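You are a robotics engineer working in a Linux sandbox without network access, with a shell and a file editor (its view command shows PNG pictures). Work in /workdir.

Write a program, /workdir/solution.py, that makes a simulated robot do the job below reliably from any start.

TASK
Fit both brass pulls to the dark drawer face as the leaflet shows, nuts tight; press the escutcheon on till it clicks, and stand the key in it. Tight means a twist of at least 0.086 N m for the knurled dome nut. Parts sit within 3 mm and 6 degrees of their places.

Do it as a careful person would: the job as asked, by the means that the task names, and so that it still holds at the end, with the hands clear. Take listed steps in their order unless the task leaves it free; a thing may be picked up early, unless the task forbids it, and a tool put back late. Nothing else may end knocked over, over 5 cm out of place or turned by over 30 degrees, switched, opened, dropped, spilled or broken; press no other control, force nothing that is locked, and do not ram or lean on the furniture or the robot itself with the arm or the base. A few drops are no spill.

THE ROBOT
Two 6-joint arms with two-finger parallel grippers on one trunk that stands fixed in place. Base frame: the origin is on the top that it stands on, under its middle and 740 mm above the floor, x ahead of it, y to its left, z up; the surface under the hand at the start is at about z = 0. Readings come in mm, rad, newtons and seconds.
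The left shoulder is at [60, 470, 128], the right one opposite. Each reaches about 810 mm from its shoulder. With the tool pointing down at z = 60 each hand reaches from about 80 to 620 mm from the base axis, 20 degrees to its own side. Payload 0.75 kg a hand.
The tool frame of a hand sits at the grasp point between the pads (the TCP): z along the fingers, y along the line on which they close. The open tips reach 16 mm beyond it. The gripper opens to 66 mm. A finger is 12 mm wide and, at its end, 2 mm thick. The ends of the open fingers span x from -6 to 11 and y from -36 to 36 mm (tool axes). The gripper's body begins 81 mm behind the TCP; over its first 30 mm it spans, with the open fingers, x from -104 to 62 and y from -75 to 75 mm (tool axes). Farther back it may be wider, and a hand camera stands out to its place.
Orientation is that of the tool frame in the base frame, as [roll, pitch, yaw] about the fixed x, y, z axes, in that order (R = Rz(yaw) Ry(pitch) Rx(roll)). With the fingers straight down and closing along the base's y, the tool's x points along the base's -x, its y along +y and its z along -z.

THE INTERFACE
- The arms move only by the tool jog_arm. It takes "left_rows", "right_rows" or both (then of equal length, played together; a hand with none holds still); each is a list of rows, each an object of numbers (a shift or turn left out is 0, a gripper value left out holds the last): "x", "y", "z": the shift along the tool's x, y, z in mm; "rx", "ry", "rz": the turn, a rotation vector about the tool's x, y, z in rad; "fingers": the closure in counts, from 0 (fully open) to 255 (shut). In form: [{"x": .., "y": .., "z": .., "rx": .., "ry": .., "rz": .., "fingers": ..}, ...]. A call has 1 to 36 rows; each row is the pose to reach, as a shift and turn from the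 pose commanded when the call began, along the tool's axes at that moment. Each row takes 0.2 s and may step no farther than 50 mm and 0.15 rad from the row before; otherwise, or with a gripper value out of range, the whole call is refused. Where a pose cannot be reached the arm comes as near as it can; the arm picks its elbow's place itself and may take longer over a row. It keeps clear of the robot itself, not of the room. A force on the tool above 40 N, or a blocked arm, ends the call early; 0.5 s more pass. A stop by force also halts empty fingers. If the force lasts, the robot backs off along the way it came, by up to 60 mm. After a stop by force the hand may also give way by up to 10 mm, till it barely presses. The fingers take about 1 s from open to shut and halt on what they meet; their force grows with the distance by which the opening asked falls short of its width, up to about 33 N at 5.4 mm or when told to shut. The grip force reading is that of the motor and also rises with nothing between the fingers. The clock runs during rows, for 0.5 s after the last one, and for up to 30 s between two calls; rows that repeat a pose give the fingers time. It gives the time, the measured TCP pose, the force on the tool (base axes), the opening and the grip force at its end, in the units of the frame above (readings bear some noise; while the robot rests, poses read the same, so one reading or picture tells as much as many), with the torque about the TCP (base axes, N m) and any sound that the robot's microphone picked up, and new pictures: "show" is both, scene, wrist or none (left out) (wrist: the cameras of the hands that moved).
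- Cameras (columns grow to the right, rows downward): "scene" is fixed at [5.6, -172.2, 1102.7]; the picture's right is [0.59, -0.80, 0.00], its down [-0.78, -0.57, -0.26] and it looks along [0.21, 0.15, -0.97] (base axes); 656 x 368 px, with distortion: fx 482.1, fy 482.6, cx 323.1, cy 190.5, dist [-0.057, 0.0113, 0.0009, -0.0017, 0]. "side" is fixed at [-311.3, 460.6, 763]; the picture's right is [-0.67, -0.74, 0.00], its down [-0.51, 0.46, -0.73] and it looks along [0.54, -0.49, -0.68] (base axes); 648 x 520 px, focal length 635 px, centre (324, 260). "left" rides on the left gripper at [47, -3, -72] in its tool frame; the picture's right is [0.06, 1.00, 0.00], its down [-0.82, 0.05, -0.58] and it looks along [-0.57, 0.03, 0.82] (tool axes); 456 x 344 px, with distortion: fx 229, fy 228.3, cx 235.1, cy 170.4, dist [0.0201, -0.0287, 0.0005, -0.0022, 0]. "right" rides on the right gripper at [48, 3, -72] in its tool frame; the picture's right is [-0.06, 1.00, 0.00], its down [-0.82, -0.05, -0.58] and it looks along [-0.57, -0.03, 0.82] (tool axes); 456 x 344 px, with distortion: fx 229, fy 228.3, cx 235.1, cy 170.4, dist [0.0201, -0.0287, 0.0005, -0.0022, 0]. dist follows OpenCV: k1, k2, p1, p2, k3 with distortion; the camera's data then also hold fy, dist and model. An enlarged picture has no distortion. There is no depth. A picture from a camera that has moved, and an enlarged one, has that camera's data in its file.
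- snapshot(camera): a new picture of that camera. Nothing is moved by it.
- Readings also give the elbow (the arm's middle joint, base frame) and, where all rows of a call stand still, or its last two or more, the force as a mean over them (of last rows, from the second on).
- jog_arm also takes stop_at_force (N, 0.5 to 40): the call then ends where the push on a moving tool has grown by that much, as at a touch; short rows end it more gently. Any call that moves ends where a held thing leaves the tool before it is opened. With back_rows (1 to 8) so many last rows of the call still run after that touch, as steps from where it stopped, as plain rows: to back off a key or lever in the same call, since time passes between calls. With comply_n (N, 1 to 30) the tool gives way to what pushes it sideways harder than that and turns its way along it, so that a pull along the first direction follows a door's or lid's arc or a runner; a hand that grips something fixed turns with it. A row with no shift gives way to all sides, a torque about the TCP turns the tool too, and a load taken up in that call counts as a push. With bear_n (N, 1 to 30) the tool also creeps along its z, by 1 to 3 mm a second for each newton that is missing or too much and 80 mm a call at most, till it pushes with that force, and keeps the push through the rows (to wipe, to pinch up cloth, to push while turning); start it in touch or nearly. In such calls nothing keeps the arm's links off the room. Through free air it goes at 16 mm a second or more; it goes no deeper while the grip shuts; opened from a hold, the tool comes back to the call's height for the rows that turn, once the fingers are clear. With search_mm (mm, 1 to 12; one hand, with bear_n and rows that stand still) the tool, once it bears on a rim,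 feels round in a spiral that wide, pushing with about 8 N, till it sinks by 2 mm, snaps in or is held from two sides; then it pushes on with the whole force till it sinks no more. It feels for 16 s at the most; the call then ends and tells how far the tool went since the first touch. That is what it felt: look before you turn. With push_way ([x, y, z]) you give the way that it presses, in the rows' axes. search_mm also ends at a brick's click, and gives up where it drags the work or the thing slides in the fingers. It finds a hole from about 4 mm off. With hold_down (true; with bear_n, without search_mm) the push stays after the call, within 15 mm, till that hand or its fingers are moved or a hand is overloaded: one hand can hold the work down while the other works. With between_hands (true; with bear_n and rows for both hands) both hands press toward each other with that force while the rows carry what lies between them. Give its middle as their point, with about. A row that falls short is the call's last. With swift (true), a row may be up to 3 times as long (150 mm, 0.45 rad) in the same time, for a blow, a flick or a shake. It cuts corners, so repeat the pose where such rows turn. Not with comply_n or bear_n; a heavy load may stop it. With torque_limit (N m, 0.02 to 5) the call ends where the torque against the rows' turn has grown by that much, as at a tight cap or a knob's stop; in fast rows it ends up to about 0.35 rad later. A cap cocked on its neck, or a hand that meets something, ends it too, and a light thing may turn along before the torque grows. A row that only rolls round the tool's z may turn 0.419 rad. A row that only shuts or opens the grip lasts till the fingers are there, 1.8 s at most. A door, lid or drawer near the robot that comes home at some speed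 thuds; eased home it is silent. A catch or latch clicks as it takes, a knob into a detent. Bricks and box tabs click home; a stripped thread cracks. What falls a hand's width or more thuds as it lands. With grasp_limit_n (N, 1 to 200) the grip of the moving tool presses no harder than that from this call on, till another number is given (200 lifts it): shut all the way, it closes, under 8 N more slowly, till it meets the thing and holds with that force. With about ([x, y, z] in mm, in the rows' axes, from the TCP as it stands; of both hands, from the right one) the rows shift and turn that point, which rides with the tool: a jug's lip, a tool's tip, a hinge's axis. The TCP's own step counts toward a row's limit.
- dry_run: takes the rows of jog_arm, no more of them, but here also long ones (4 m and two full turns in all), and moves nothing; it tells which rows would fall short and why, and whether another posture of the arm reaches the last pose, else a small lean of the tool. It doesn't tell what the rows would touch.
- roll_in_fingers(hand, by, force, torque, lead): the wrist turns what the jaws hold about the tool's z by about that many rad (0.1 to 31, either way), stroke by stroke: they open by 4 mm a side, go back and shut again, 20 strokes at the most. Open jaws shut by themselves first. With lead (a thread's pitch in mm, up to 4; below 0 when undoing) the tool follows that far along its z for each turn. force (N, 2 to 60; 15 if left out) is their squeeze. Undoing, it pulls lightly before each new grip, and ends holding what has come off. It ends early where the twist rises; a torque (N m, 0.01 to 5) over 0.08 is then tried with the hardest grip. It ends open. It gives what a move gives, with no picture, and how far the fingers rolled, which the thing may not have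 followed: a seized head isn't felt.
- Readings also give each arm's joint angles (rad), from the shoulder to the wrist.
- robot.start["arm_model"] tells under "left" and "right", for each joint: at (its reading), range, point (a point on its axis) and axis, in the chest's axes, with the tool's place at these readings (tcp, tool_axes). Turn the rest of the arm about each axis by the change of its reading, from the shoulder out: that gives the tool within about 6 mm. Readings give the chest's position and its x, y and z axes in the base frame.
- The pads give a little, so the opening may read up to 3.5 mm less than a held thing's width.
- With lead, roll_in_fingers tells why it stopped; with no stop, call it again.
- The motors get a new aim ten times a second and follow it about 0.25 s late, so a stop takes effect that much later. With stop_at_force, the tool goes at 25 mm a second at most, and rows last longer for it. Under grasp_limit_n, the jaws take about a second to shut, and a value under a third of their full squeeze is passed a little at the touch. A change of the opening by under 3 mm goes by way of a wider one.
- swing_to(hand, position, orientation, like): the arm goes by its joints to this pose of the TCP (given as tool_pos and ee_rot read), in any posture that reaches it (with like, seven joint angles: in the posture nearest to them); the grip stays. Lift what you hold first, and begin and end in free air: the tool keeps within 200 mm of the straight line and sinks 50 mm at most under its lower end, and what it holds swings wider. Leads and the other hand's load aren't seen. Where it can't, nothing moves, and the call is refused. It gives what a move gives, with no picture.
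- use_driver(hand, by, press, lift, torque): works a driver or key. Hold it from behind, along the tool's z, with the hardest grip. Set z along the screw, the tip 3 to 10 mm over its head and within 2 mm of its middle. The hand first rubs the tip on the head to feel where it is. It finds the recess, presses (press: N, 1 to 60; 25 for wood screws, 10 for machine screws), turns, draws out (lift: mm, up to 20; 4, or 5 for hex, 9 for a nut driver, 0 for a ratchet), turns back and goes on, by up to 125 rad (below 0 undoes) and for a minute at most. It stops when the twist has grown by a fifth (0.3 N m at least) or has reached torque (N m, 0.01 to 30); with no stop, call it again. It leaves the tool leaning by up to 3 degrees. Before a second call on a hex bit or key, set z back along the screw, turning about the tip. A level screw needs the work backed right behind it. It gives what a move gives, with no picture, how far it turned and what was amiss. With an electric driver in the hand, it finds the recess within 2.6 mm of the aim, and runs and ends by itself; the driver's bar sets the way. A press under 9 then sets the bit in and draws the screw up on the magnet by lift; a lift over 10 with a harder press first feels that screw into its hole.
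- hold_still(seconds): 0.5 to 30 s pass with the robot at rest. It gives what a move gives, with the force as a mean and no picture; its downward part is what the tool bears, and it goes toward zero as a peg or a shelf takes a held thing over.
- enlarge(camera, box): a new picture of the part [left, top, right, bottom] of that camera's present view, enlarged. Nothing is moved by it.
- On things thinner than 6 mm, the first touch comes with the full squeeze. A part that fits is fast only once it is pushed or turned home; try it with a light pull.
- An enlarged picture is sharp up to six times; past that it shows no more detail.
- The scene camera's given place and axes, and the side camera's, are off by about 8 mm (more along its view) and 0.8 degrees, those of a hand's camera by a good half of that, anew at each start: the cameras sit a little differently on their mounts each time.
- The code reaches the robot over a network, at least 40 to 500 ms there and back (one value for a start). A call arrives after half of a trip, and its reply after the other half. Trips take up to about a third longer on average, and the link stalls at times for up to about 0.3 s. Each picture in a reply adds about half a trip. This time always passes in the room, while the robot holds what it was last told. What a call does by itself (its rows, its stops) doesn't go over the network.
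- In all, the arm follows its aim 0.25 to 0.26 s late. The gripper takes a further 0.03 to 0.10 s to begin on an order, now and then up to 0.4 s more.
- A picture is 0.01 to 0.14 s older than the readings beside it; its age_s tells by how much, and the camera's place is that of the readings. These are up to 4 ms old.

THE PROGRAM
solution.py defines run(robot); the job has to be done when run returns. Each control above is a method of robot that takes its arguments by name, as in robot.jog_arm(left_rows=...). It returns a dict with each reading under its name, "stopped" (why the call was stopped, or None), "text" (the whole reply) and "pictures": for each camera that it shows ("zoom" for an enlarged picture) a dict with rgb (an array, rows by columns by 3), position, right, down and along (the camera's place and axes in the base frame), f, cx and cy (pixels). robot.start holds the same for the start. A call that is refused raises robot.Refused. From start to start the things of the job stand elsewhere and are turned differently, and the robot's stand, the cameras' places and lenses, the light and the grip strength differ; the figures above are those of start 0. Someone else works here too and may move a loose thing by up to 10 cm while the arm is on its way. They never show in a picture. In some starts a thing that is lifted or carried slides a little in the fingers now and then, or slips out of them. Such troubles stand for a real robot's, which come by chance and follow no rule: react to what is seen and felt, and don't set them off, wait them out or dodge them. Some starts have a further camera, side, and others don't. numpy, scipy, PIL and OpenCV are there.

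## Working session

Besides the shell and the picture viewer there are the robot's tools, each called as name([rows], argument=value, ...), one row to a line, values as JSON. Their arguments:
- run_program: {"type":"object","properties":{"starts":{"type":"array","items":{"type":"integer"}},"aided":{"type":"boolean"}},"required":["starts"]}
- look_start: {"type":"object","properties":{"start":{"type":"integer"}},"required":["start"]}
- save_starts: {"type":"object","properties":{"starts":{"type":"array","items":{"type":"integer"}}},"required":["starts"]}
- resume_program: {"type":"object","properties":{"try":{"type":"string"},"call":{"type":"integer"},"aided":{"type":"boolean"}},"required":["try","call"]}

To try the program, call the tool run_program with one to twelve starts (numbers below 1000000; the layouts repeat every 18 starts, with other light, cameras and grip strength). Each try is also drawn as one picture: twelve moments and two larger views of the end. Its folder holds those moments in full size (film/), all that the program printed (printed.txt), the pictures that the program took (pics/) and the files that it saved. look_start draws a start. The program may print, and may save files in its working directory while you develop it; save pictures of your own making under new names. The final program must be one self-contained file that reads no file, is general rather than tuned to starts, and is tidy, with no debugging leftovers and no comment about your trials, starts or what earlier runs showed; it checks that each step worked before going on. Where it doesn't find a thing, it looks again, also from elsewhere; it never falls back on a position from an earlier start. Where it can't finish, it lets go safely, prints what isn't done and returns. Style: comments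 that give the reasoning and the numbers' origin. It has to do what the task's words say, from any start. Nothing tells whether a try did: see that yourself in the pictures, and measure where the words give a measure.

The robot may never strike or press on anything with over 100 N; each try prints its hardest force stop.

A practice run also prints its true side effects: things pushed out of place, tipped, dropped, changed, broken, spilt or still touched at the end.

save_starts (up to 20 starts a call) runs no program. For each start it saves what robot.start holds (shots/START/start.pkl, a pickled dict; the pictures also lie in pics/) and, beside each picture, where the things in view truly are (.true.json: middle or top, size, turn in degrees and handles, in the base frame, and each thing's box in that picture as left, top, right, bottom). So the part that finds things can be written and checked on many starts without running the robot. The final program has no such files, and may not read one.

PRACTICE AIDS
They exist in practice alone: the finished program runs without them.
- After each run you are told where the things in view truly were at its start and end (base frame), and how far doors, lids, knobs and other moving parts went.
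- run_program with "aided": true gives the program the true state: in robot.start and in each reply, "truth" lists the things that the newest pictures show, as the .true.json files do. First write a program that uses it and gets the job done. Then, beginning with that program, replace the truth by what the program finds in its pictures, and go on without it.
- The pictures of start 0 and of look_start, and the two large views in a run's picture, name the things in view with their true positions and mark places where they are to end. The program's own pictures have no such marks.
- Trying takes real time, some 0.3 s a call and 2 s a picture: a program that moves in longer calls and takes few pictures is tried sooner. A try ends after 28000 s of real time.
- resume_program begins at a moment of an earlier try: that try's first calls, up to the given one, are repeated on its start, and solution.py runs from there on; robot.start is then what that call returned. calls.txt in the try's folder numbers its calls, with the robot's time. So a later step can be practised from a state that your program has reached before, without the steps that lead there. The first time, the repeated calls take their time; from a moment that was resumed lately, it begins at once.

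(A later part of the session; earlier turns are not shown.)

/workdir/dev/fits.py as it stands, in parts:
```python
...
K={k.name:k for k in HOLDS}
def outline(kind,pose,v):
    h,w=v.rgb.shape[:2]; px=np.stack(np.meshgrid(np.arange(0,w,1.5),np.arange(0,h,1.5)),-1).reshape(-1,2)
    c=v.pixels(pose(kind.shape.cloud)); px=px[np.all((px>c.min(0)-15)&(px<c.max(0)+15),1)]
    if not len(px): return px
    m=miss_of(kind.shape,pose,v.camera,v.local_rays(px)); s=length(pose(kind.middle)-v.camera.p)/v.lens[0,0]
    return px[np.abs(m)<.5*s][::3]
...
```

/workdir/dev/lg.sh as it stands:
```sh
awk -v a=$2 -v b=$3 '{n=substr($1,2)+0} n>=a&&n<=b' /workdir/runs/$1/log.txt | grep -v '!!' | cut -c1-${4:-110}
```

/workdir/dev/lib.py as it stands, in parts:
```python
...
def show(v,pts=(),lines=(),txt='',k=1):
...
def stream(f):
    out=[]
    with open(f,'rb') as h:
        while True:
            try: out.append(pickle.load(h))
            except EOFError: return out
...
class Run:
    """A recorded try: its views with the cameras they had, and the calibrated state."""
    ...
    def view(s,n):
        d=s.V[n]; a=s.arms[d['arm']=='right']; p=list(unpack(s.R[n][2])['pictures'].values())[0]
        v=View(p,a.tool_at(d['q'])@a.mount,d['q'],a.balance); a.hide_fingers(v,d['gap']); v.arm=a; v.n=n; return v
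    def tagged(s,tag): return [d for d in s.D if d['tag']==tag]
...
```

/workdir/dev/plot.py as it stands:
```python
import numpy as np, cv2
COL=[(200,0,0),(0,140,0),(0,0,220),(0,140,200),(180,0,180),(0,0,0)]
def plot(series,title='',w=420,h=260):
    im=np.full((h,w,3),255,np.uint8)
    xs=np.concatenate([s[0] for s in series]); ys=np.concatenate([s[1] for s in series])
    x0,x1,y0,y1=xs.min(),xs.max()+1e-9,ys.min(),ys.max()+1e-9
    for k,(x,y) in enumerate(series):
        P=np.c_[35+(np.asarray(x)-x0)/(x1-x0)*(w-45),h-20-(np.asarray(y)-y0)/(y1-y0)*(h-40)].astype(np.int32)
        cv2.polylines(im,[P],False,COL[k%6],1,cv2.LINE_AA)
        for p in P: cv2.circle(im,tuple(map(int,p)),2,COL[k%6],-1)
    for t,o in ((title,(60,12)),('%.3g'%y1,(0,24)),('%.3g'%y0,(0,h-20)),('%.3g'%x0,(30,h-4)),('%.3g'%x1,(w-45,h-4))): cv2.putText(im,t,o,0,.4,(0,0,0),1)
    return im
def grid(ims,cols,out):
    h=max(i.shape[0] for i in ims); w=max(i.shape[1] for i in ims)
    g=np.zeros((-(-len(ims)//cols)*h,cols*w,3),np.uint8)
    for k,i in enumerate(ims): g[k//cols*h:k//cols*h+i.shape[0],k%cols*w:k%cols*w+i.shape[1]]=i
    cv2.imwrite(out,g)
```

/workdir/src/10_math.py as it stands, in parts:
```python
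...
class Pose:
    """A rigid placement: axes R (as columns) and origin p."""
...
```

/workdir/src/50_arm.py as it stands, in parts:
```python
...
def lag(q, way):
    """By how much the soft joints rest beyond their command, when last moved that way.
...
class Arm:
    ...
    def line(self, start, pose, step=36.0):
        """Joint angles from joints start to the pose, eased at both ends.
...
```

```bash
cd /workdir && awk '/MOUNT nut/{c++} c==1' runs/019_start10/log.txt | cut -c1-150 | head -120
```

```text
[431 790]  MOUNT nut right [ 321.9 -136.1   50.5]
[434 800]    fit in_hand nut [ 282.8 -136.1   82.6] y-154 t1 0.92
[434 800]   in hand moved [-0.1 -0.2 -0.5] [-0.1  0.1  0. ] gap 12.9
[441 811]    settle 0.26 in 6 [0.4 0.1 1.9]
[442 813]    sink 9.5 [-0.5 -0.2 -2.9] [-6 -4  6]
[443 817]    roll 5.35 q5 2.69 T 0.10 [ 321.8 -137.    54. ] gap 12.9 
[444 818]    sink -6.0 [-0.2 -0.5 -4. ] [ 6  8 -8]
[447 822]    sink -3.0 [ 322.5 -136.5   58.6] [ 1  2 -3]
[448 826]    roll -5.39 q5 -2.69 T -0.12 [ 323.  -136.    60.1] gap 23.9 
[452 832]    settle 0.64 in 4 [0.1 0.9 1.7]
[453 834]    shut 13.2
[454 840]    roll 5.36 q5 2.70 T 0.09 [ 322.1 -135.4   54.3] gap 13.0 
[457 844]    sink -3.0 [0.8 0.8 4.4] [ 1  1 -4]
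[458 847]    roll -5.39 q5 -2.69 T -0.08 [ 322.7 -135.4   59.7] gap 24.9 
[459 849]    settle 0.61 in 1 [ 0.5 -0.3 -0.3]
[460 850]    shut 13.4
[461 855]    roll 5.36 q5 2.70 T 0.14 [ 322.1 -135.8   52.6] gap 13.0 
[464 858]    sink -3.0 [0.5 0.5 2.9] [ 1  2 -3]
[465 862]    roll -5.40 q5 -2.70 T -0.08 [ 322.5 -135.3   57.9] gap 24.6 
[466 864]    settle 0.59 in 1 [ 0.1 -0.5  0.9]
[467 865]    shut 13.2
[468 870]    roll 5.35 q5 2.70 T 0.15 [ 321.9 -136.4   53. ] gap 13.0 
[471 873]    sink -3.0 [0.2 0.  4.3] [ 3  3 -3]
[472 877]    roll -5.40 q5 -2.69 T -0.06 [ 323.  -135.9   59.3] gap 23.8 
[476 883]    settle 0.68 in 4 [ 0.3 -0.5  0.7]
[477 884]    shut 13.5
[478 891]    roll 5.35 q5 2.69 T 0.11 [ 322.  -135.8   54.1] gap 12.9 
[481 895]    sink -3.0 [0.2 0.1 4. ] [ 2  0 -4]
[482 899]    roll -5.39 q5 -2.69 T -0.07 [ 322.7 -135.6   60.1] gap 24.8 
[484 902]    settle 0.54 in 2 [ 0.3 -0.5  0. ]
[485 903]    shut 13.5
[486 910]    roll 5.36 q5 2.69 T 0.09 [ 322.2 -135.6   52.7] gap 12.7 
[489 914]    sink -3.0 [1.  0.5 3.8] [ 4  3 -3]
[490 917]    roll -5.39 q5 -2.69 T -0.08 [ 323.3 -135.7   57.9] gap 24.9 
[491 919]    settle 0.39 in 1 [ 0.  -0.3  0.8]
[492 920]    shut 13.4
[493 925]    !! ["right joints allow a turn about the tool's z of: [0.349, -5.585]", 'stopped in row 19 (right hand): the torque grew by the amount as
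[493 925]    roll 5.36 q5 2.68 T -0.03 [ 322.  -134.2   53.4] gap 13.4 stopped in row 19 (right hand): the torque grew by the amount asked; the comman
[494 926]    roll 0.15 q5 2.81 T 0.13 [ 322.7 -133.2   53.3] gap 13.3 
[495 928]    roll 0.15 q5 2.97 T 0.11 [ 324.  -132.6   53.5] gap 12.6 
[496 928]    roll 0.15 q5 3.05 T 0.21 [ 324.7 -132.1   53.4] gap 12.5 
[499 932]    sink -3.0 [ 3.   8.  11.5] [-1  0 -4]
[500 936]    roll -5.62 q5 -2.71 T -0.05 [ 326.  -127.4   68.6] gap 24.9 
[509 950]    settle 1.30 in 9 [-0.7  1.1  0.8]
[510 951]    shut 13.8
[511 953]    !! ["right joints allow a turn about the tool's z of: [4.712, -1.222]", 'stopped in row 4 (right hand): the held thing left the tool; the
[511 953] TROUBLE the right arm stopped: stopped in row 4 (right hand): the held thing left the tool; the commanded pose is now the measured one
[511 953] CHECK recover
[514 957] CHECK nut
[514 957]  PICK nut right [ 129.9 -288.7   -0.9] y-0 t0 tool t-0 q5 -0.3
[517 963]    fit pick nut [ 130.  -288.2   -1.1] y-0 t0 0.96
[527 979]    settle 1.03 in 9 [0.3 1.3 3.5]
[528 980]    sink 5.0 [-0.5 -0.6  0.2] [-2 -1  8]
[529 982]    shut 13.5
[530 983]   held [-0.6  0.  16.9] y-91 t179 gap 13.5 26.8
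[530 983] CHECK mount nut
```

```bash
cd /workdir && bash dev/lg.sh 019_start10 569 770 130 | grep -v "sink -3.0\|roll -5\|fit \|CHECK" 
```

```text
[569 1058]   held [-2.  -0.  16.3] y0 t179 gap 12.7 26.6
[569 1058]  MOUNT nut right [320.6 -60.1  50.5]
[571 1062]   in hand moved [-1.9 -0.2  0.2] [-0.  -0.5 -0. ] gap 12.7
[578 1074]    settle 0.06 in 6 [0.2 0.4 3.6]
[579 1076]    sink 9.5 [ 0.4  0.4 -2.5] [-2 -4  5]
[580 1079]    roll 5.36 q5 2.70 T 0.10 [320.7 -56.7  53.4] gap 12.7 
[581 1081]    sink -6.0 [-0.4 -0.6 -4. ] [  4   5 -10]
[587 1092]    settle 0.43 in 2 [-0.  -0.1  2. ]
[588 1093]    shut 12.4
[589 1100]    roll 5.36 q5 2.69 T 0.08 [320.7 -58.1  56.6] gap 12.4 
[597 1114]    settle 0.19 in 4 [0.2 0.2 0.9]
[598 1115]    shut 13.5
[599 1120]    roll 5.36 q5 2.69 T 0.15 [320.7 -60.1  53.7] gap 13.4 
[605 1130]    settle 0.68 in 2 [-0.5 -0.4  0.1]
[606 1131]    shut 13.8
[607 1138]    roll 5.35 q5 2.69 T 0.14 [320.6 -60.9  53.2] gap 13.8 
[614 1150]    settle 0.19 in 3 [0.2 0.4 1.8]
[615 1151]    shut 14.0
[616 1158]    roll 5.35 q5 2.69 T 0.10 [320.8 -59.8  54.8] gap 14.0 
[622 1168]    settle 0.32 in 2 [-0.3  0.1 -0.7]
[623 1169]    shut 13.0
[624 1176]    roll 5.36 q5 2.69 T 0.08 [320.8 -60.8  52.4] gap 13.2 
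[629 1184]    settle 0.02 in 1 [0.2 0.2 1.7]
[630 1186]    shut 13.1
[631 1190]    roll 5.35 q5 2.69 T 0.11 [320.6 -59.9  54.3] gap 13.1 
[637 1201]    settle 0.34 in 2 [ 0.2 -0.3  0.4]
[638 1203]    shut 13.4
[639 1206]    roll 5.36 q5 -1.48 T -0.20 [319.3 -59.1  53.9] gap 13.1 stopped in row 6 (right hand): the torque grew by the amount
[640 1207]    roll 0.15 q5 -1.36 T 0.25 [319.5 -59.1  53.9] gap 13.0 
[641 1208]    roll 0.15 q5 -1.21 T 0.20 [319.8 -59.1  54. ] gap 13.6 
[642 1209]    roll 0.15 q5 -1.06 T 0.20 [320.1 -59.2  53.9] gap 13.7 
[643 1210]    roll 0.15 q5 -0.91 T 0.12 [320.3 -59.3  54. ] gap 13.6 
[644 1211]    roll 0.15 q5 -0.75 T 0.07 [320.6 -60.   54.1] gap 13.1 
[645 1212]    roll 0.15 q5 -0.61 T 0.18 [320.6 -60.5  54.1] gap 12.9 
[646 1213]    roll 0.15 q5 -0.46 T 0.28 [320.7 -60.9  54. ] gap 13.1 
[650 1218] DONE nut
[650 1218]  PICK nut left [132.6 -15.9  -0.2] y0 t0 tool t-0 q5 0.2
[664 1244]    settle 0.82 in 9 [ 0.7 -0.3  3.4]
[665 1245]    sink 4.9 [ 0.3  0.5 -0.4] [-1  3  2]
[666 1247]    shut 13.6
[667 1248]   held [-0.5  0.  16.2] y90 t180 gap 13.6 27.4
[667 1248]  MOUNT nut left [318.1  73.9  50.5]
[670 1258]   in hand moved [ 0.2 -0.3 -1.3] [-0.1  0.5 -0. ] gap 13.6
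[680 1275]    settle 0.41 in 9 [-0.1  0.3  0.5]
[681 1277]    sink 9.5 [ 0.2 -0.1 -1.6] [-5  8  8]
[682 1280]    roll 5.40 q5 2.69 T 0.13 [318.3  73.8  53.2] gap 12.6 
[683 1282]    sink -6.0 [ 0.1  0.3 -2.5] [ 5 -6 -9]
[689 1292]    settle 0.13 in 2 [ 0.  -0.2  1. ]
[690 1294]    shut 13.0
[691 1301]    roll 5.39 q5 2.69 T 0.12 [318.1  74.   54.1] gap 12.9 
[702 1319]    settle 0.60 in 7 [ 0.2 -0.8  1.4]
[703 1320]    shut 12.9
[704 1327]    roll 5.40 q5 2.69 T 0.05 [318.8  73.4  54.9] gap 12.8 
[709 1336]    settle 0.17 in 1 [ 0.2 -0.   1.6]
[710 1338]    shut 13.2
[711 1345]    roll 5.39 q5 2.70 T 0.10 [317.9  73.7  53.3] gap 12.7 
[721 1362]    settle 0.62 in 6 [ 0.7 -0.4  1.1]
[722 1363]    shut 12.7
[723 1368]    roll 5.39 q5 2.69 T 0.09 [318.8  73.5  54.1] gap 12.7 
[730 1380]    settle 0.64 in 3 [0.  0.6 0.2]
[731 1381]    shut 12.9
[732 1387]    roll 5.40 q5 2.69 T 0.12 [317.7  73.6  52.6] gap 12.9 
[737 1396]    settle 0.60 in 1 [ 0.4 -0.4 -0. ]
[738 1397]    shut 12.7
[739 1404]    roll 5.39 q5 2.08 T -0.21 [318.5  73.8  52.6] gap 12.7 stopped in row 17 (left hand): the torque grew by the amount 
[740 1406]    roll 0.15 q5 2.21 T 0.24 [319.   73.8  52.6] gap 12.7 
[741 1407]    roll 0.15 q5 2.35 T 0.25 [320.   73.6  52.6] gap 13.3 
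[742 1408]    roll 0.15 q5 2.52 T 0.13 [320.9  72.9  52.8] gap 13.1 
[743 1409]    roll 0.15 q5 2.67 T 0.15 [321.7  71.5  52.7] gap 12.6 
[744 1410]    roll 0.15 q5 2.81 T 0.19 [322.1  70.8  52.6] gap 12.3 
[745 1411]    roll 0.15 q5 2.96 T 0.30 [322.2  69.5  52.5] gap 11.8 
[749 1416] DONE nut
[754 1430]  sighted right [214.  -8.   9.] 15 -> (array([215.,  -7.,  10.]), 16)
[757 1432]  identify ['col', 'nut'] [215.  -7.  10.] -> 0.93 nut [215.5  -5.5  -0.4] y0 t0
[757 1432]  PICK nut right [215.5  -5.5  -0.4] y0 t0 tool t-0 q5 -0.3
[763 1448]    settle 0.52 in 2 [-0.2  0.8  3.5]
[764 1450]    sink 5.0 [-0.7 -0.6 -0.4] [-1 -3  8]
[765 1452]    shut 13.7
[766 1453]   held [-0.6  0.  16.3] y-90 t180 gap 13.6 27.3
[766 1453]  MOUNT nut right [ 321.9 -136.1   50.5]
[768 1460]   in hand moved [-0.3 -0.2  0.7] [ 0.  -0.1 -0. ] gap 12.8
```

```bash
cd /workdir && ls runs/019_start10 runs/012_start0 runs/012_start0/film; cat runs/012_start0/log.txt | cut -c1-200 | tail -70; ls dev
```

```text
runs/012_start0:
calls.txt
data.pkl
film
film.png
log.txt
pics
printed.txt
rec.pkl
solution.py

runs/012_start0/film:
00_220s.png
01_236s.png
02_248s.png
03_261s.png
04_276s.png
05_291s.png
06_324s.png
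07_342s.png
08_361s.png
09_380s.png
10_419s.png
11_419s.png

runs/019_start10:
calls.txt
data.pkl
film
film.png
log.txt
pics
printed.txt
rec.pkl
solution.py
[4 347] roll [ 0.42 -0.22 -5.11] q5 0.612 T 0.15 gap 12.5 [[319.0, -33.0, 58.0], -178.0, 0] sum 217 
[5 348] roll [ 0.4  -0.22 -5.1 ] q5 0.759 T 0.1 gap 12.5 [[319.0, -33.0, 58.0], 173.0, 0] sum 216 
[6 350] roll [ 0.41 -0.22 -5.11] q5 0.913 T 0.15 gap 12.5 [[319.0, -33.0, 58.0], 164.0, 0] sum 216 
[7 350] roll [ 0.44 -0.23 -5.12] q5 1.065 T 0.15 gap 12.5 [[319.0, -33.0, 58.0], 155.0, 0] sum 216 
[8 352] roll [ 0.44 -0.24 -5.22] q5 1.218 T 0.08 gap 12.5 [[319.0, -33.0, 58.0], 147.0, 0] sum 217 
[9 352] roll [ 0.31 -0.24 -5.21] q5 1.365 T 0.12 gap 12.5 [[319.0, -33.0, 58.0], 138.0, 0] sum 216 
[10 354] roll [ 0.35 -0.24 -5.22] q5 1.514 T 0.13 gap 12.5 [[319.0, -33.0, 58.0], 130.0, 0] sum 217 
[11 355] roll [ 0.34 -0.25 -5.22] q5 1.663 T 0.13 gap 12.5 [[319.0, -33.0, 58.0], 121.0, 0] sum 216 
[12 356] roll [ 0.33 -0.22 -5.22] q5 1.812 T 0.17 gap 12.5 [[319.0, -33.0, 58.0], 113.0, 0] sum 217 
[13 357] roll [ 0.31 -0.13 -5.21] q5 1.966 T 0.1 gap 12.5 [[319.0, -33.0, 58.0], 104.0, 0] sum 217 
[14 358] roll [ 0.33 -0.14 -5.22] q5 2.112 T 0.17 gap 12.5 [[319.0, -33.0, 58.0], 96.0, 0] sum 217 
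[15 359] roll [ 0.33 -0.14 -5.22] q5 2.262 T 0.21 gap 12.5 [[319.0, -33.0, 58.0], 87.0, 0] sum 217 
[16 360] roll [ 0.31 -0.14 -5.21] q5 2.407 T 0.22 gap 12.5 [[319.0, -33.0, 58.0], 80.0, 0] sum 218 
[17 361] roll [ 0.34  0.05 -5.22] q5 2.559 T 0.25 gap 12.6 [[319.0, -33.0, 58.0], 73.0, 0] sum 220 
[18 362] roll [ 0.46  0.16 -5.12] q5 2.705 T 0.33 gap 12.6 [[319.0, -33.0, 58.0], 66.0, 0] sum 221 
[19 363] open [-0.56 -0.25 -4.99] q5 2.716 T 0.1 gap 24.6 [[319.0, -33.0, 58.0], 66.0, 0] sum 222 
[20 365] wound [-0.99 -1.26 -4.69] q5 -0.275 T -0.11 gap 24.6 [[319.0, -33.0, 58.0], 66.0, 0] sum 50 
[21 380] rif [-9.06 -2.95 -9.13] q5 0.751 T -0.08 gap 22.7 [[319.0, -33.0, 58.0], 64.0, 0] sum 107 fingers rolled: 0.576 | strokes: 2 | stopped: the twist at the wrist rose to the torque asked for
[22 419] rif [-13.54  -0.18  -8.87] q5 1.004 T 0.02 gap 65.7 [[319.0, -33.0, 58.0], 60.0, 0] sum 118 fingers rolled: 0.227 | strokes: 2 | stopped: it turns too hard, or the strokes slip, at about 0.22
_only.py
_state.py
a3.py
a4.py
base0.py
build.py
cal0.py
cal8.pkl
cal8.py
core0.py
e1.py
e2.py
e3.py
e4.py
ed.py
fits.py
g1.py
g2.py
g3.py
g4.py
g5.py
g6.py
g7.py
geo.py
harness.py
job.py
joint.py
k1.py
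k2.py
k3.py
k4.py
kin.py
kin0.py
lg.sh
lib.py
only.py
plot.py
res.py
resume.py
sfm.py
t1.py
t10.py
t11.py
t12.py
t13.py
t14.py
t15.py
t16.py
t17.py
t18.py
t19.py
t2.py
t20.py
t21.py
t22.py
t23.py
t24.py
t25.py
t26.py
t27.py
t28.py
t3.py
t4.py
t5.py
t6.py
t7.py
t8.py
t9.py
u1.py
x1.py
x2.py
x3.py
x4.py
xlib.py
```

```bash
cd /workdir && grep -n "TROUBLE\|DONE\|PICK\|PUT\|identify" runs/019_start5/log.txt | cut -c1-150 | head -60; echo; grep -n "TROUBLE\|DONE\|PICK\|PUT\|identify" runs/019_start0/log.txt | cut -c1-150 | head -16; cat dev/fits.py; grep -h "held .* gap" runs/01[789]*/log.txt | awk '{print FILENAME, $NF}' | sort | uniq -c | awk '{print $NF}' | tr '\n' ' '
```

```text
2:[107 171]  identify ['key'] [ 324. -347.   55.] -> 0.87 key [ 322.9 -347.8   11.4] y91 t1
7:[113 181]  identify ['bac', 'bai'] [322. 377.  10.] -> 0.85 backplate [323.2 377.9  16.2] y-83 t20
8:[113 181]  PICK backplate left [323.2 377.9  16.2] y-83 t20 tool t19 q5 1.2
13:[130 209] TROUBLE the fingers shut to 0.0 mm, which is not a backplate
17:[138 218]  identify ['bac', 'bai'] [303. 373.  10.] -> 0.93 backplate [296.9 372.7  18.4] y-79 t0
19:[143 226]  identify ['bac', 'bai'] [224. 376.  10.] -> 0.93 backplate [220.1 378.   18.7] y-99 t2
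20:[143 226]  PICK backplate left [220.1 378.   18.7] y-99 t2 tool t2 q5 1.2
35:[169 265] DONE backplate
37:[169 265]  PICK backplate left [296.9 372.7  18.4] y-79 t0 tool t0 q5 1.0
43:[178 281]  PUT backplate left [133.   17.2   3.2] y-85 t1 tool t-0
46:[184 295]  PICK backplate right [134.5  18.7   0. ] y-85 t0 tool t-0 q5 -0.2
61:[210 338] DONE backplate
64:[215 345]  identify ['bac', 'bai', 'esc'] [ 324. -244.   10.] -> 0.93 escutcheon [ 318.4 -244.    19.5] y-79 t1
66:[221 356]  identify ['bac', 'bai', 'esc'] [335. 241.  10.] -> 0.94 bail [349.7 246.5  11.6] y-78 t18
67:[221 356]  PICK bail left [349.7 246.5  11.6] y-78 t18 tool t18 q5 0.9
81:[251 403] DONE bail
84:[256 408]  identify ['bac', 'bai', 'esc'] [151. 177.  10.] -> 0.97 bail [155.  160.6   2.7] y-164 t2
85:[256 408]  PICK bail left [155.  160.6   2.7] y-164 t2 tool t2 q5 -1.5
91:[265 426]  PUT bail left [95.1  3.3  4.3] y95 t0 tool t-0
93:[266 427] TROUBLE the left arm stopped: stopped in row 1 (left hand): the held thing left the tool; the commanded pose is now the measured one
96:[310 491]  identify ['key'] [ 324. -347.   55.] -> 0.86 key [ 322.5 -347.5   11.9] y91 t2
100:[315 499]  identify ['bac', 'bai', 'esc'] [ 320. -240.   10.] -> 0.94 escutcheon [ 318.3 -243.9   19.7] y-79 t1
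102:[321 511]  identify ['bac', 'bai', 'esc'] [153. 177.  10.] -> 0.96 bail [155.2 161.5   2.9] y-164 t2
103:[321 511]  PICK bail left [155.2 161.5   2.9] y-164 t2 tool t2 q5 -1.5
109:[330 530]  PUT bail left [104.4  -0.9   4.3] y115 t0 tool t-0
112:[336 543]  PICK bail right [106.   -1.8   4. ] y115 t0 tool t-0 q5 2.6
126:[366 598] DONE bail
129:[371 607]  identify ['col', 'nut'] [ 207. -471.   10.] -> 0.99 collar [ 207.1 -470.7    0. ] y0 t0
130:[371 607]  PICK collar right [ 207.1 -470.7    0. ] y0 t0 tool t-0 q5 1.5
135:[388 642] TROUBLE the fingers shut to 0.0 mm, which is not a collar
139:[396 651]  identify ['col', 'nut'] [ 208. -470.   10.] -> 0.98 collar [ 207.2 -470.9   -0.6] y-0 t0
140:[396 651]  PICK collar right [ 207.2 -470.9   -0.6] y-0 t0 tool t-0 q5 1.5
145:[413 685] TROUBLE the fingers shut to 0.1 mm, which is not a collar
149:[421 695]  identify ['col', 'nut'] [ 207. -471.   10.] -> 0.99 collar [ 207.  -470.8    0.1] y0 t1
150:[421 695]  PICK collar right [ 207.  -470.8    0.1] y0 t1 tool t-0 q5 1.5
155:[438 728] TROUBLE the fingers shut to 0.1 mm, which is not a collar
159:[446 739]  identify ['col', 'nut'] [ 207. -471.   10.] -> 0.99 collar [ 207.  -470.5    0.2] y-0 t0
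160:[446 739]  PICK collar right [ 207.  -470.5    0.2] y-0 t0 tool t-0 q5 1.5
165:[463 773] TROUBLE the fingers shut to 0.0 mm, which is not a collar
169:[471 784]  identify ['col', 'nut'] [ 207. -471.   10.] -> 0.99 collar [ 206.9 -470.8   -0. ] y0 t1
170:[471 784]  PICK collar right [ 206.9 -470.8   -0. ] y0 t1 tool t-0 q5 -1.6
175:[488 818] TROUBLE the fingers shut to 0.0 mm, which is not a collar
179:[496 826]  identify ['col', 'nut'] [ 207. -471.   10.] -> 0.98 collar [ 207.3 -470.6   -0. ] y-0 t0
180:[496 826]  PICK collar right [ 207.3 -470.6   -0. ] y-0 t0 tool t-0 q5 1.5
185:[513 861] TROUBLE the fingers shut to 0.1 mm, which is not a collar
189:[521 872]  identify ['col', 'nut'] [ 207. -471.   10.] -> 0.99 collar [ 207.1 -470.9   -0.1] y0 t1
190:[521 872]  PICK collar right [ 207.1 -470.9   -0.1] y0 t1 tool t-0 q5 1.5
195:[538 904] TROUBLE the fingers shut to 0.0 mm, which is not a collar

2:[98 162]  identify ['key'] [ 371. -454.   55.] -> 0.88 key [ 370.9 -451.4   11.1] y91 t2
7:[103 170]  identify ['bac', 'bai', 'esc'] [ 297. -382.   10.] -> 0.91 escutcheon [ 295.  -381.3    8.6] y-112 t0
9:[109 183]  identify ['bac', 'bai', 'esc'] [185. 353.  10.] -> 0.98 bail [171.6 353.8   2.3] y80 t4
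11:[114 190]  identify ['bac', 'bai'] [265. 276.  10.] -> 0.94 backplate [261.  275.2  19.3] y-90 t1
12:[114 190]  PICK backplate left [261.  275.2  19.3] y-90 t1 tool t1 q5 0.8
26:[142 233] TROUBLE the backplate sticks above its seat
28:[143 235]  PUT backplate left [166.2   6.    4.1] y-40 t1 tool t-0
32:[156 256]  identify ['bac', 'bai'] [345. 236.  10.] -> 0.93 backplate [341.7 234.   19.8] y-105 t2
33:[156 256]  PICK backplate left [341.7 234.   19.8] y-105 t2 tool t2 q5 1.1
48:[185 298] DONE backplate
51:[190 304]  identify ['bac', 'bai', 'esc'] [179. 194.  10.] -> 0.95 bail [164.5 184.4   2.1] y119 t3
53:[195 312]  identify ['bac', 'bai'] [167.  12.  10.] -> 0.99 backplate [166.2   4.   -1.3] y-40 t1
54:[195 312]  PICK backplate right [166.2   4.   -1.3] y-40 t1 tool t1 q5 2.1
69:[218 354] DONE backplate
71:[218 354]  PICK bail left [171.6 353.8   2.3] y80 t4 tool t4 q5 -2.1
74:[226 372] TROUBLE the left arm stopped: stopped in row 3 (left hand): the force on the tool passed its limit at 47 N (the readings are from after t
# fits.py RUN N,N,... [cols] [k]: pictures of the logged fits with their outlines
import sys; sys.path.insert(0,'dev')
from lib import *
K={k.name:k for k in HOLDS}
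def outline(kind,pose,v):
    h,w=v.rgb.shape[:2]; px=np.stack(np.meshgrid(np.arange(0,w,1.5),np.arange(0,h,1.5)),-1).reshape(-1,2)
    c=v.pixels(pose(kind.shape.cloud)); px=px[np.all((px>c.min(0)-15)&(px<c.max(0)+15),1)]
    if not len(px): return px
    m=miss_of(kind.shape,pose,v.camera,v.local_rays(px)); s=length(pose(kind.middle)-v.camera.p)/v.lens[0,0]
    return px[np.abs(m)<.5*s][::3]
if __name__=='__main__':
    ims=[]; k=float(sys.argv[3]) if len(sys.argv)>3 else 1
    for item in sys.argv[1].split('+'):
        name,ns=item.split(':'); r=Run(name)
        for n in map(int,ns.split(',')):
            v=r.view(n); f=[d for d in r.tagged('fit') if n in d['views'] and d['kind']]
            pts=[outline(K[f[-1]['kind']],Pose(f[-1]['R'],f[-1]['p']),v)] if f else []
            ims.append(show(v,pts,txt='%s %d %s'%(name,n,'%s %.2f'%(f[-1]['who'],f[-1]['score']) if f else ''),k=k))
    grid(ims,int(sys.argv[2]) if len(sys.argv)>2 else 3,'v/o.png')
18.5 22.6 22.8 23.0 23.3 26.6 26.8 27.1 27.2 27.3 27.4 27.5 28.4 28.6 28.7 28.9 29.2 29.3 32.2 32.4 32.6 32.7 32.8 32.9 33.0 33.1 33.2 33.3 33.4 
```

```bash
cd /workdir && python dev/fits.py 019_start5:111,113,117,136,138,219+019_start0:107,109,221 3 1.2; bash dev/lg.sh 019_start5 113 131 140;  bash dev/lg.sh 019_start0 218 226 140; for r in 017_start0 017_start12 017_start4 018_start12 019_start{0,1,2,5,8,10}; do echo $r $(grep -h "held .* gap" runs/$r/log.txt | awk '{print $NF}'| tr '\n' ' '); done
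```

```text
[113 181]  identify ['bac', 'bai'] [322. 377.  10.] -> 0.85 backplate [323.2 377.9  16.2] y-83 t20
[113 181]  PICK backplate left [323.2 377.9  16.2] y-83 t20 tool t19 q5 1.2
[116 189]    fit pick backplate [322.9 377.6  16.4] y-83 t19 0.93
[126 203]    settle 0.97 in 9 [1.7 0.4 4.7]
[127 205]    sink 4.7 [2.1 0.5 4.6] [-5  4 18]
[128 206]    shut 0.0
[130 209] TROUBLE the fingers shut to 0.0 mm, which is not a backplate
[130 209] CHECK recover
[218 354]    fit check_seat backplate [ 323.4 -201.5   36. ] y-89 t0 0.97
[218 354] DONE backplate
[218 354] CHECK bail
[218 354]  PICK bail left [171.6 353.8   2.3] y80 t4 tool t4 q5 -2.1
[222 367]    fit pick bail [171.4 353.8   2.3] y80 t4 0.97
[226 372] TROUBLE the left arm stopped: stopped in row 3 (left hand): the force on the tool passed its limit at 47 N (the readings are from 
[226 372] CHECK recover
017_start0 33.3 32.6
017_start12 33.2 32.7 32.8
017_start4 28.4 29.3 28.7 28.9 28.6 29.2
018_start12 33.0
019_start0 32.9 32.2 32.4
019_start1 33.1 32.4 33.1
019_start2 33.4 32.8
019_start5 23.0 22.6 22.6 23.0 18.5 22.8 23.3
019_start8 32.9 32.9
019_start10 27.1 26.8 27.3 27.2 27.1 27.1 26.8 27.5 27.2 27.3 27.2 26.8 26.6 27.4 27.3 27.3Traceback (most recent call last):
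  File "/workdir/dev/fits.py", line 16, in <module>
    v=r.view(n); f=[d for d in r.tagged('fit') if n in d['views'] and d['kind']]
  File "/workdir/dev/lib.py", line 58, in view
    d=s.V[n]; a=s.arms[d['arm']=='right']; p=list(unpack(s.R[n][2])['pictures'].values())[0]
      ~~~^^^
KeyError: 117
```

View /workdir/v/o.png

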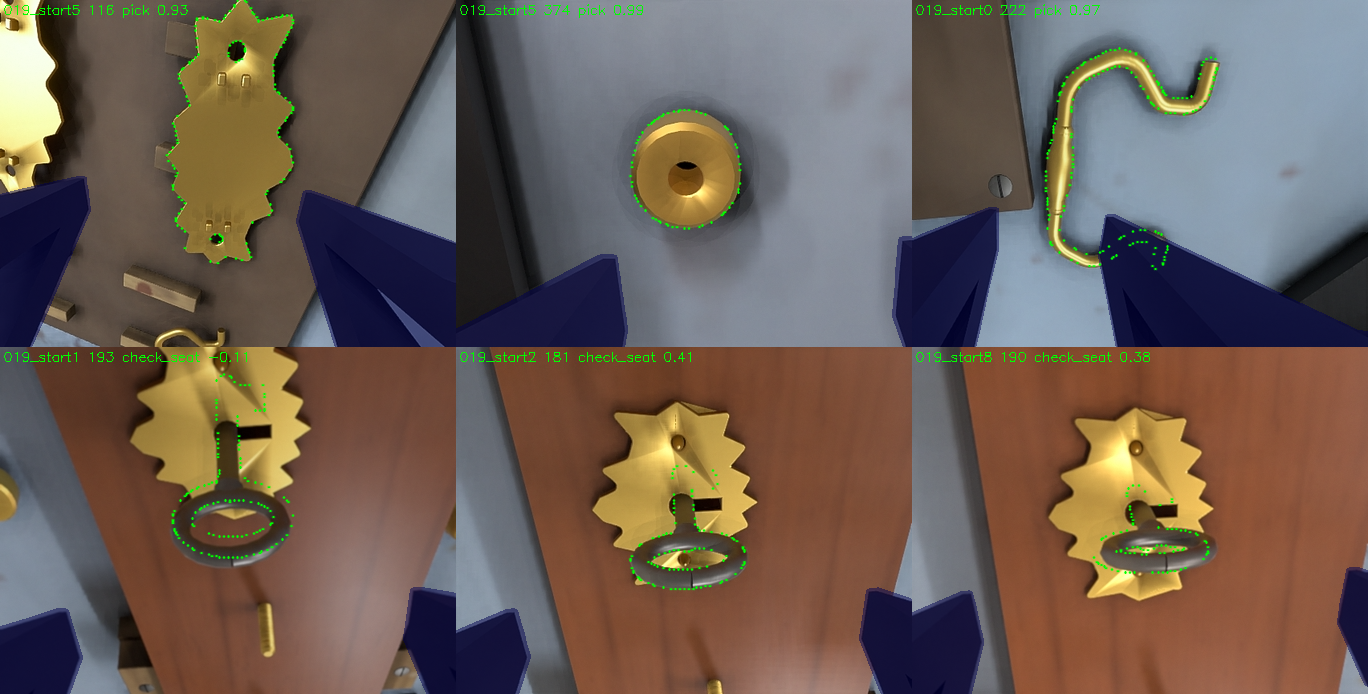

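```bash
cd /workdir && cat > dev/vv.py <<'E'
# vv.py RUN:a-b+RUN:n [cols] [k]: the recorded views in those call ranges
import sys; sys.path.insert(0,'dev')
from lib import *
from fits import outline,K
ims=[]; k=float(sys.argv[3]) if len(sys.argv)>3 else 1
for item in sys.argv[1].split('+'):
    name,ns=item.split(':'); r=Run(name)
    for rg in ns.split(','):
        a,b=(list(map(int,rg.split('-')))*2)[:2]
        for n in sorted(r.V):
            if a<=n<=b:
                v=r.view(n); f=[d for d in r.tagged('fit') if n in d['views'] and d['kind']]
                pts=[outline(K[f[-1]['kind']],Pose(f[-1]['R'],f[-1]['p']),v)] if f else []
                ims.append(show(v,pts,txt='%s %d %s'%(name,n,'%s %.2f'%(f[-1]['who'],f[-1]['score']) if f else ''),k=k))
grid(ims,int(sys.argv[2]) if len(sys.argv)>2 else 3,'v/o.png')
E
python dev/vv.py 019_start5:108-113,133-138,216-221 3 1
```

```text
(no output)
```

View /workdir/v/o.png

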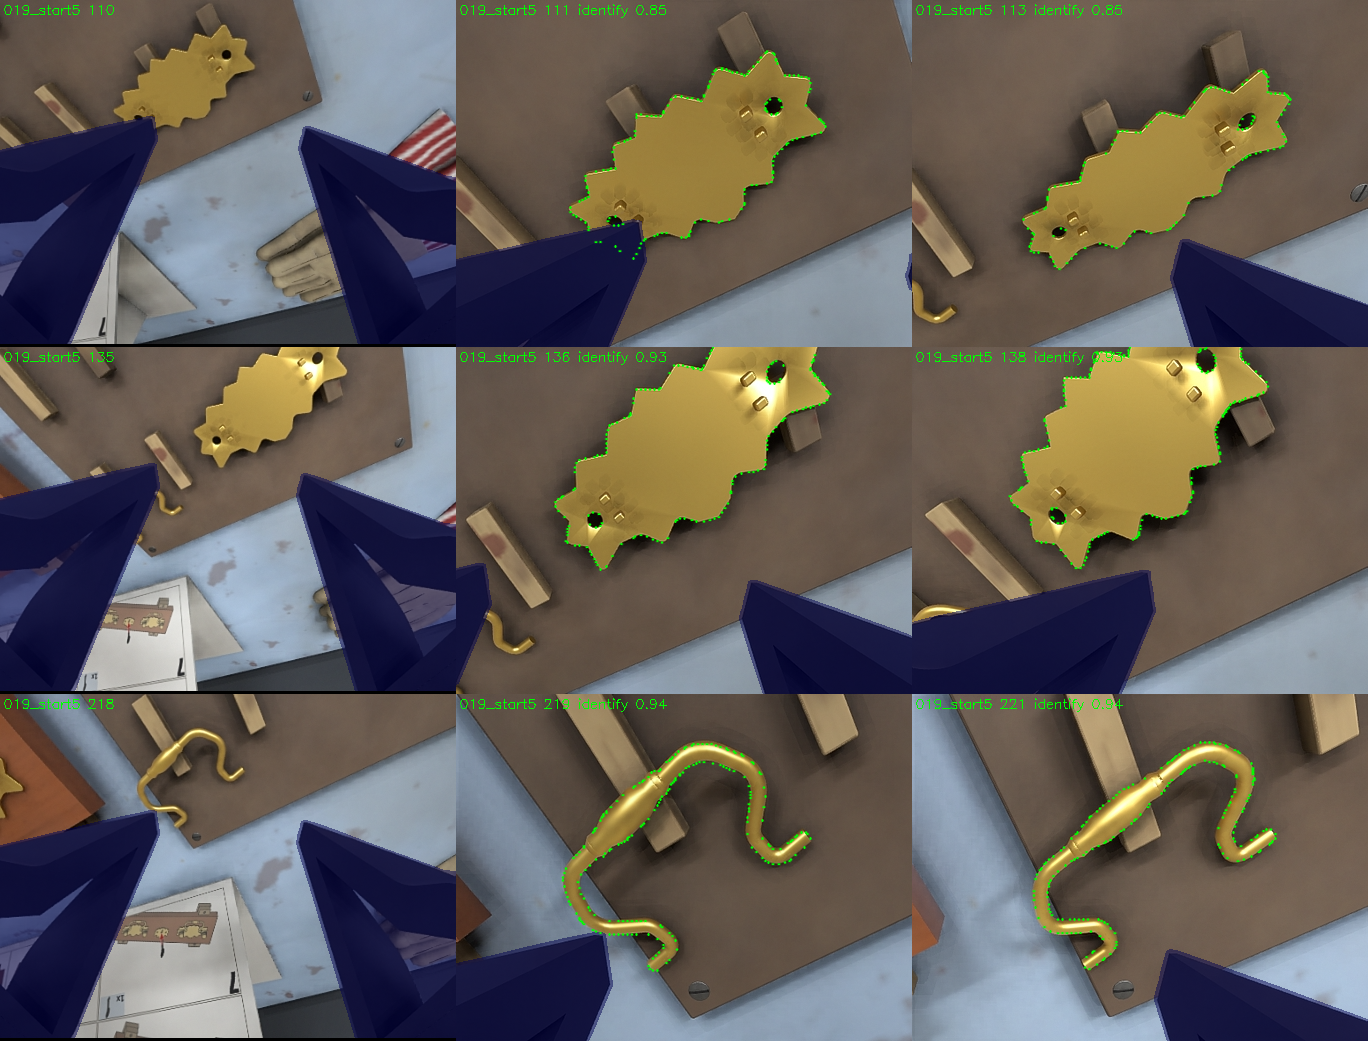

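```bash
cd /workdir && cat > dev/u2.py <<'E'
import sys; sys.path.insert(0,'dev')
from lib import *
np.set_printoptions(precision=1,suppress=True,linewidth=200)
D=[d for d in stream('runs/%s/data.pkl'%sys.argv[1]) if d['tag']=='follow']
for a,b in [map(int,x.split('-')) for x in sys.argv[2:]]:
    S=[d for d in D if a<=d['n']<=b]; ref=S[-1]['path'][-1]; print('q',ref.round(2).tolist())
    for d in S:
        sag=lag(d['q'],0)
        print(d['n'],' | '.join('g%6.1f c%6.1f q%6.1f'%((d['path'][-1][j]-ref[j])*1e3,(d['aim'][j]+sag[j]-ref[j])*1e3,(d['q'][j]-ref[j])*1e3) for j in range(3)),((d['q']-ref)*1e3)[3:])
E
python dev/u2.py 019_start10 518-528 655-665 671-681 695-702
```

```text
q [1.24, -0.23, 2.61, -0.05, 0.79, -0.28]
518 g   2.4 c   0.5 q  11.0 | g -54.4 c -34.9 q -41.2 | g -14.1 c   1.1 q -12.0 [  0.5  56.1 -11.9]
519 g  -1.0 c  -2.9 q   6.9 | g -33.6 c -14.2 q -25.4 | g   4.7 c  19.8 q  11.6 [-1.3 -7.1 -5.9]
520 g   0.3 c  -6.3 q  -2.3 | g -30.6 c -32.6 q -32.7 | g   1.9 c   1.2 q   6.3 [-0.6 -1.7 -3.9]
521 g  -2.3 c   1.3 q  -3.2 | g -26.3 c -11.6 q -17.6 | g  -2.1 c  -5.5 q  -1.4 [ 1.   0.7 -1.9]
522 g  -1.5 c  10.9 q   6.8 | g -24.4 c -25.1 q -17.6 | g  -3.8 c  -7.6 q  -7.6 [  0.9   6.4 -17. ]
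523 g  -1.3 c  -6.4 q   3.5 | g -33.6 c -38.5 q -37.9 | g   4.7 c  15.8 q   6.7 [  0.4  -9.7 -15.5]
524 g  -1.0 c  -8.9 q  -0.7 | g -32.6 c -22.9 q -32.2 | g   3.8 c   2.2 q   5.7 [  0.8  -8.9 -12.1]
525 g  -0.7 c  -1.0 q  -0.1 | g -32.1 c -28.4 q -32.4 | g   3.2 c   0.5 q   3.6 [ 0.1 -4.5 -5.1]
526 g  -0.1 c  -0.3 q  -1.5 | g -28.5 c -18.9 q -23.1 | g  -0.1 c  -3.1 q   2.3 [ 1.1 -4.8 -4.1]
527 g  -1.5 c  -1.7 q   0.0 | g -28.7 c -30.9 q -25.8 | g   0.2 c  -4.2 q   0.0 [0. 0. 0.]
528 g   0.0 c  -0.3 q   0.9 | g   0.0 c   6.4 q  -8.5 | g   0.0 c   2.9 q  -0.1 [-0.2 -0.4  1.2]
q [-1.45, 0.62, 1.37, 0.04, 1.15, 0.15]
655 g   0.8 c   7.4 q   1.9 | g -25.3 c -13.2 q -17.7 | g  -3.4 c   3.0 q -14.7 [-4.3 18.9  4.3]
656 g   0.4 c  -5.1 q  -2.8 | g -16.7 c  -4.6 q  -9.8 | g  10.1 c  16.4 q   0.6 [ -2.8 -11.3  -2.2]
657 g  -0.2 c   6.4 q   2.4 | g -15.2 c -30.5 q -14.1 | g   7.3 c  18.4 q  14.4 [ -1.5 -13.9  -2.5]
658 g  -0.7 c  -4.2 q  -2.2 | g -16.3 c -32.3 q -14.8 | g   9.4 c   0.1 q   4.6 [  0.1 -13.6  -7.8]
659 g  -1.3 c   3.7 q  -3.0 | g -16.2 c -33.1 q -17.5 | g   9.1 c  16.0 q  10.6 [  5.1 -12.8  -2.6]
660 g  -3.0 c  -1.3 q  -2.4 | g -15.8 c  -8.0 q -18.4 | g   8.5 c   2.1 q  11.1 [  9.3 -20.2  -0.1]
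661 g   0.7 c   6.8 q   2.3 | g -19.1 c -35.2 q -18.0 | g  14.5 c  20.5 q   9.8 [ -4.4 -15.2  -0.5]
662 g   0.5 c  -2.2 q   2.4 | g -18.0 c -21.6 q -17.3 | g   9.8 c  10.2 q   7.8 [-4.9 -9.8  1. ]
663 g   0.7 c  -3.1 q   1.7 | g -14.5 c  -5.0 q  -9.9 | g   6.1 c  -1.9 q   0.3 [-4.3 -6.7 -0.8]
664 g   0.5 c  -4.0 q   0.0 | g -13.1 c -29.9 q  -9.9 | g   3.6 c  12.3 q   0.0 [0. 0. 0.]
665 g   0.0 c   0.5 q  -0.1 | g   0.0 c   6.8 q  -2.2 | g   0.0 c   3.2 q   0.1 [-0.9 -0.7  2.2]
q [-1.02, 0.5, 1.41, 0.04, 1.23, -2.7]
671 g   0.4 c   0.9 q   1.2 | g -24.2 c -18.2 q -25.3 | g -26.0 c -15.1 q -28.4 [ 0.3 40.1  1.8]
672 g  -0.3 c  -4.5 q  -3.7 | g -19.0 c -13.0 q -21.5 | g  -8.5 c   2.4 q  -9.1 [4.1 7.6 0.3]
673 g  -1.9 c   3.2 q  -2.6 | g -19.6 c -12.1 q -19.7 | g  -7.6 c   3.7 q  -6.4 [8.3 6.6 1.1]
674 g  -3.7 c  -5.8 q  -3.1 | g -19.7 c -24.9 q -19.0 | g  -6.4 c  -3.3 q  -6.9 [ 8.7 11.9  0.8]
675 g  -3.9 c  -6.4 q  -3.2 | g -17.5 c  -9.9 q -19.3 | g -11.1 c -15.6 q  -7.5 [9.2 9.1 0.3]
676 g  -4.1 c  -7.0 q  -3.0 | g -18.8 c -10.1 q -17.5 | g  -8.8 c -15.5 q -10.4 [8.3 8.5 0.8]
677 g  -3.7 c  -7.3 q  -2.9 | g -19.1 c -37.2 q -20.0 | g  -8.3 c   2.2 q  -8.7 [11.1 10.2 -0.9]
678 g   0.4 c   5.8 q   4.1 | g -18.3 c -10.5 q -20.5 | g  -9.7 c -15.4 q  -7.7 [-2.   9.3  0.1]
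679 g   0.7 c  -3.4 q   3.7 | g -18.8 c  -9.6 q -20.4 | g  -9.0 c -15.9 q  -7.9 [-1.4  5.8 -0.7]
680 g   0.5 c  -5.4 q   0.0 | g -20.5 c -24.2 q -19.9 | g  -6.1 c   4.5 q   0.0 [0. 0. 0.]
681 g   0.0 c  -1.2 q  -1.1 | g   0.0 c  10.2 q -12.1 | g   0.0 c  -0.2 q  -5.6 [2.7 3.2 0.2]
q [-1.02, 0.48, 1.41, 0.04, 1.22, -2.7]
696 g   1.2 c  -3.1 q   3.3 | g  -1.3 c   8.6 q  -2.7 | g   2.1 c   7.5 q   5.9 [-1.4 -7.2  2.5]
697 g   1.5 c  -4.1 q   2.1 | g   3.9 c  14.7 q   2.9 | g  -6.5 c -14.1 q   2.2 [-1.   2.9  1.5]
698 g   2.1 c   1.0 q   1.4 | g   1.4 c -14.6 q   2.6 | g  -2.4 c -14.7 q  -7.6 [ 1.8  5.1 -0.9]
699 g   0.1 c  -5.8 q   0.0 | g   2.5 c  -0.2 q   2.2 | g  -4.1 c  -1.0 q  -2.7 [ 1.5 -2.6 -0.6]
700 g   0.0 c  -1.0 q  -0.3 | g  -1.2 c -17.9 q   2.4 | g   2.1 c   4.4 q  -3.5 [ 0.9  1.6 -0.5]
701 g  -0.3 c  -1.3 q   0.0 | g   0.8 c -18.1 q   1.2 | g  -1.3 c   4.3 q  -2.5 [0. 0. 0.]
702 g   0.0 c  -1.0 q  -0.3 | g   0.0 c -19.1 q  -1.0 | g   0.0 c   6.3 q  -1.6 [ 1.4 -0.5 -0.8]
```

```bash
cd /workdir && cat dev/plot.py | head -30; cat > dev/u3.py <<'E'
import sys; sys.path.insert(0,'dev')
from lib import *
ims=[]
runs=['019_start10','019_start0','019_start5','019_start1','017_start4']
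A={}
for r in runs:
    D=[d for d in stream('runs/%s/data.pkl'%r) if d['tag']=='follow' and d['kw']['learn']]
    A[r]=D
C=[(255,0,0),(0,160,0),(0,0,255),(200,0,200),(0,150,200)]
for j in range(6):
    im=np.full((440,440,3),255,np.uint8)
    for t in range(-30,31,10):
        cv2.line(im,(220+7*t,0),(220+7*t,440),(200,)*3 if t else (0,)*3); cv2.line(im,(0,220+7*t),(440,220+7*t),(200,)*3 if t else (0,)*3)
    cv2.line(im,(0,440),(440,0),(180,)*3)
    for r,c in zip(runs,C):
        for d in A[r]:
            x=(d['aim']+lag(d['q'],0)-d['q0'])[j]*1e3; y=(d['q']-d['q0'])[j]*1e3
            cv2.circle(im,(int(220+7*x),int(220-7*y)),2,c,-1 if d['arm']=='left' else 1)
    cv2.putText(im,'joint %d'%j,(5,15),0,.5,(0,0,0)); ims.append(im)
grid(ims,3,'v/o.png')
E
python dev/u3.py
```

```text
import numpy as np, cv2
COL=[(200,0,0),(0,140,0),(0,0,220),(0,140,200),(180,0,180),(0,0,0)]
def plot(series,title='',w=420,h=260):
    im=np.full((h,w,3),255,np.uint8)
    xs=np.concatenate([s[0] for s in series]); ys=np.concatenate([s[1] for s in series])
    x0,x1,y0,y1=xs.min(),xs.max()+1e-9,ys.min(),ys.max()+1e-9
    for k,(x,y) in enumerate(series):
        P=np.c_[35+(np.asarray(x)-x0)/(x1-x0)*(w-45),h-20-(np.asarray(y)-y0)/(y1-y0)*(h-40)].astype(np.int32)
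        cv2.polylines(im,[P],False,COL[k%6],1,cv2.LINE_AA)
        for p in P: cv2.circle(im,tuple(map(int,p)),2,COL[k%6],-1)
    for t,o in ((title,(60,12)),('%.3g'%y1,(0,24)),('%.3g'%y0,(0,h-20)),('%.3g'%x0,(30,h-4)),('%.3g'%x1,(w-45,h-4))): cv2.putText(im,t,o,0,.4,(0,0,0),1)
    return im
def grid(ims,cols,out):
    h=max(i.shape[0] for i in ims); w=max(i.shape[1] for i in ims)
    g=np.zeros((-(-len(ims)//cols)*h,cols*w,3),np.uint8)
    for k,i in enumerate(ims): g[k//cols*h:k//cols*h+i.shape[0],k%cols*w:k%cols*w+i.shape[1]]=i
    cv2.imwrite(out,g)
```

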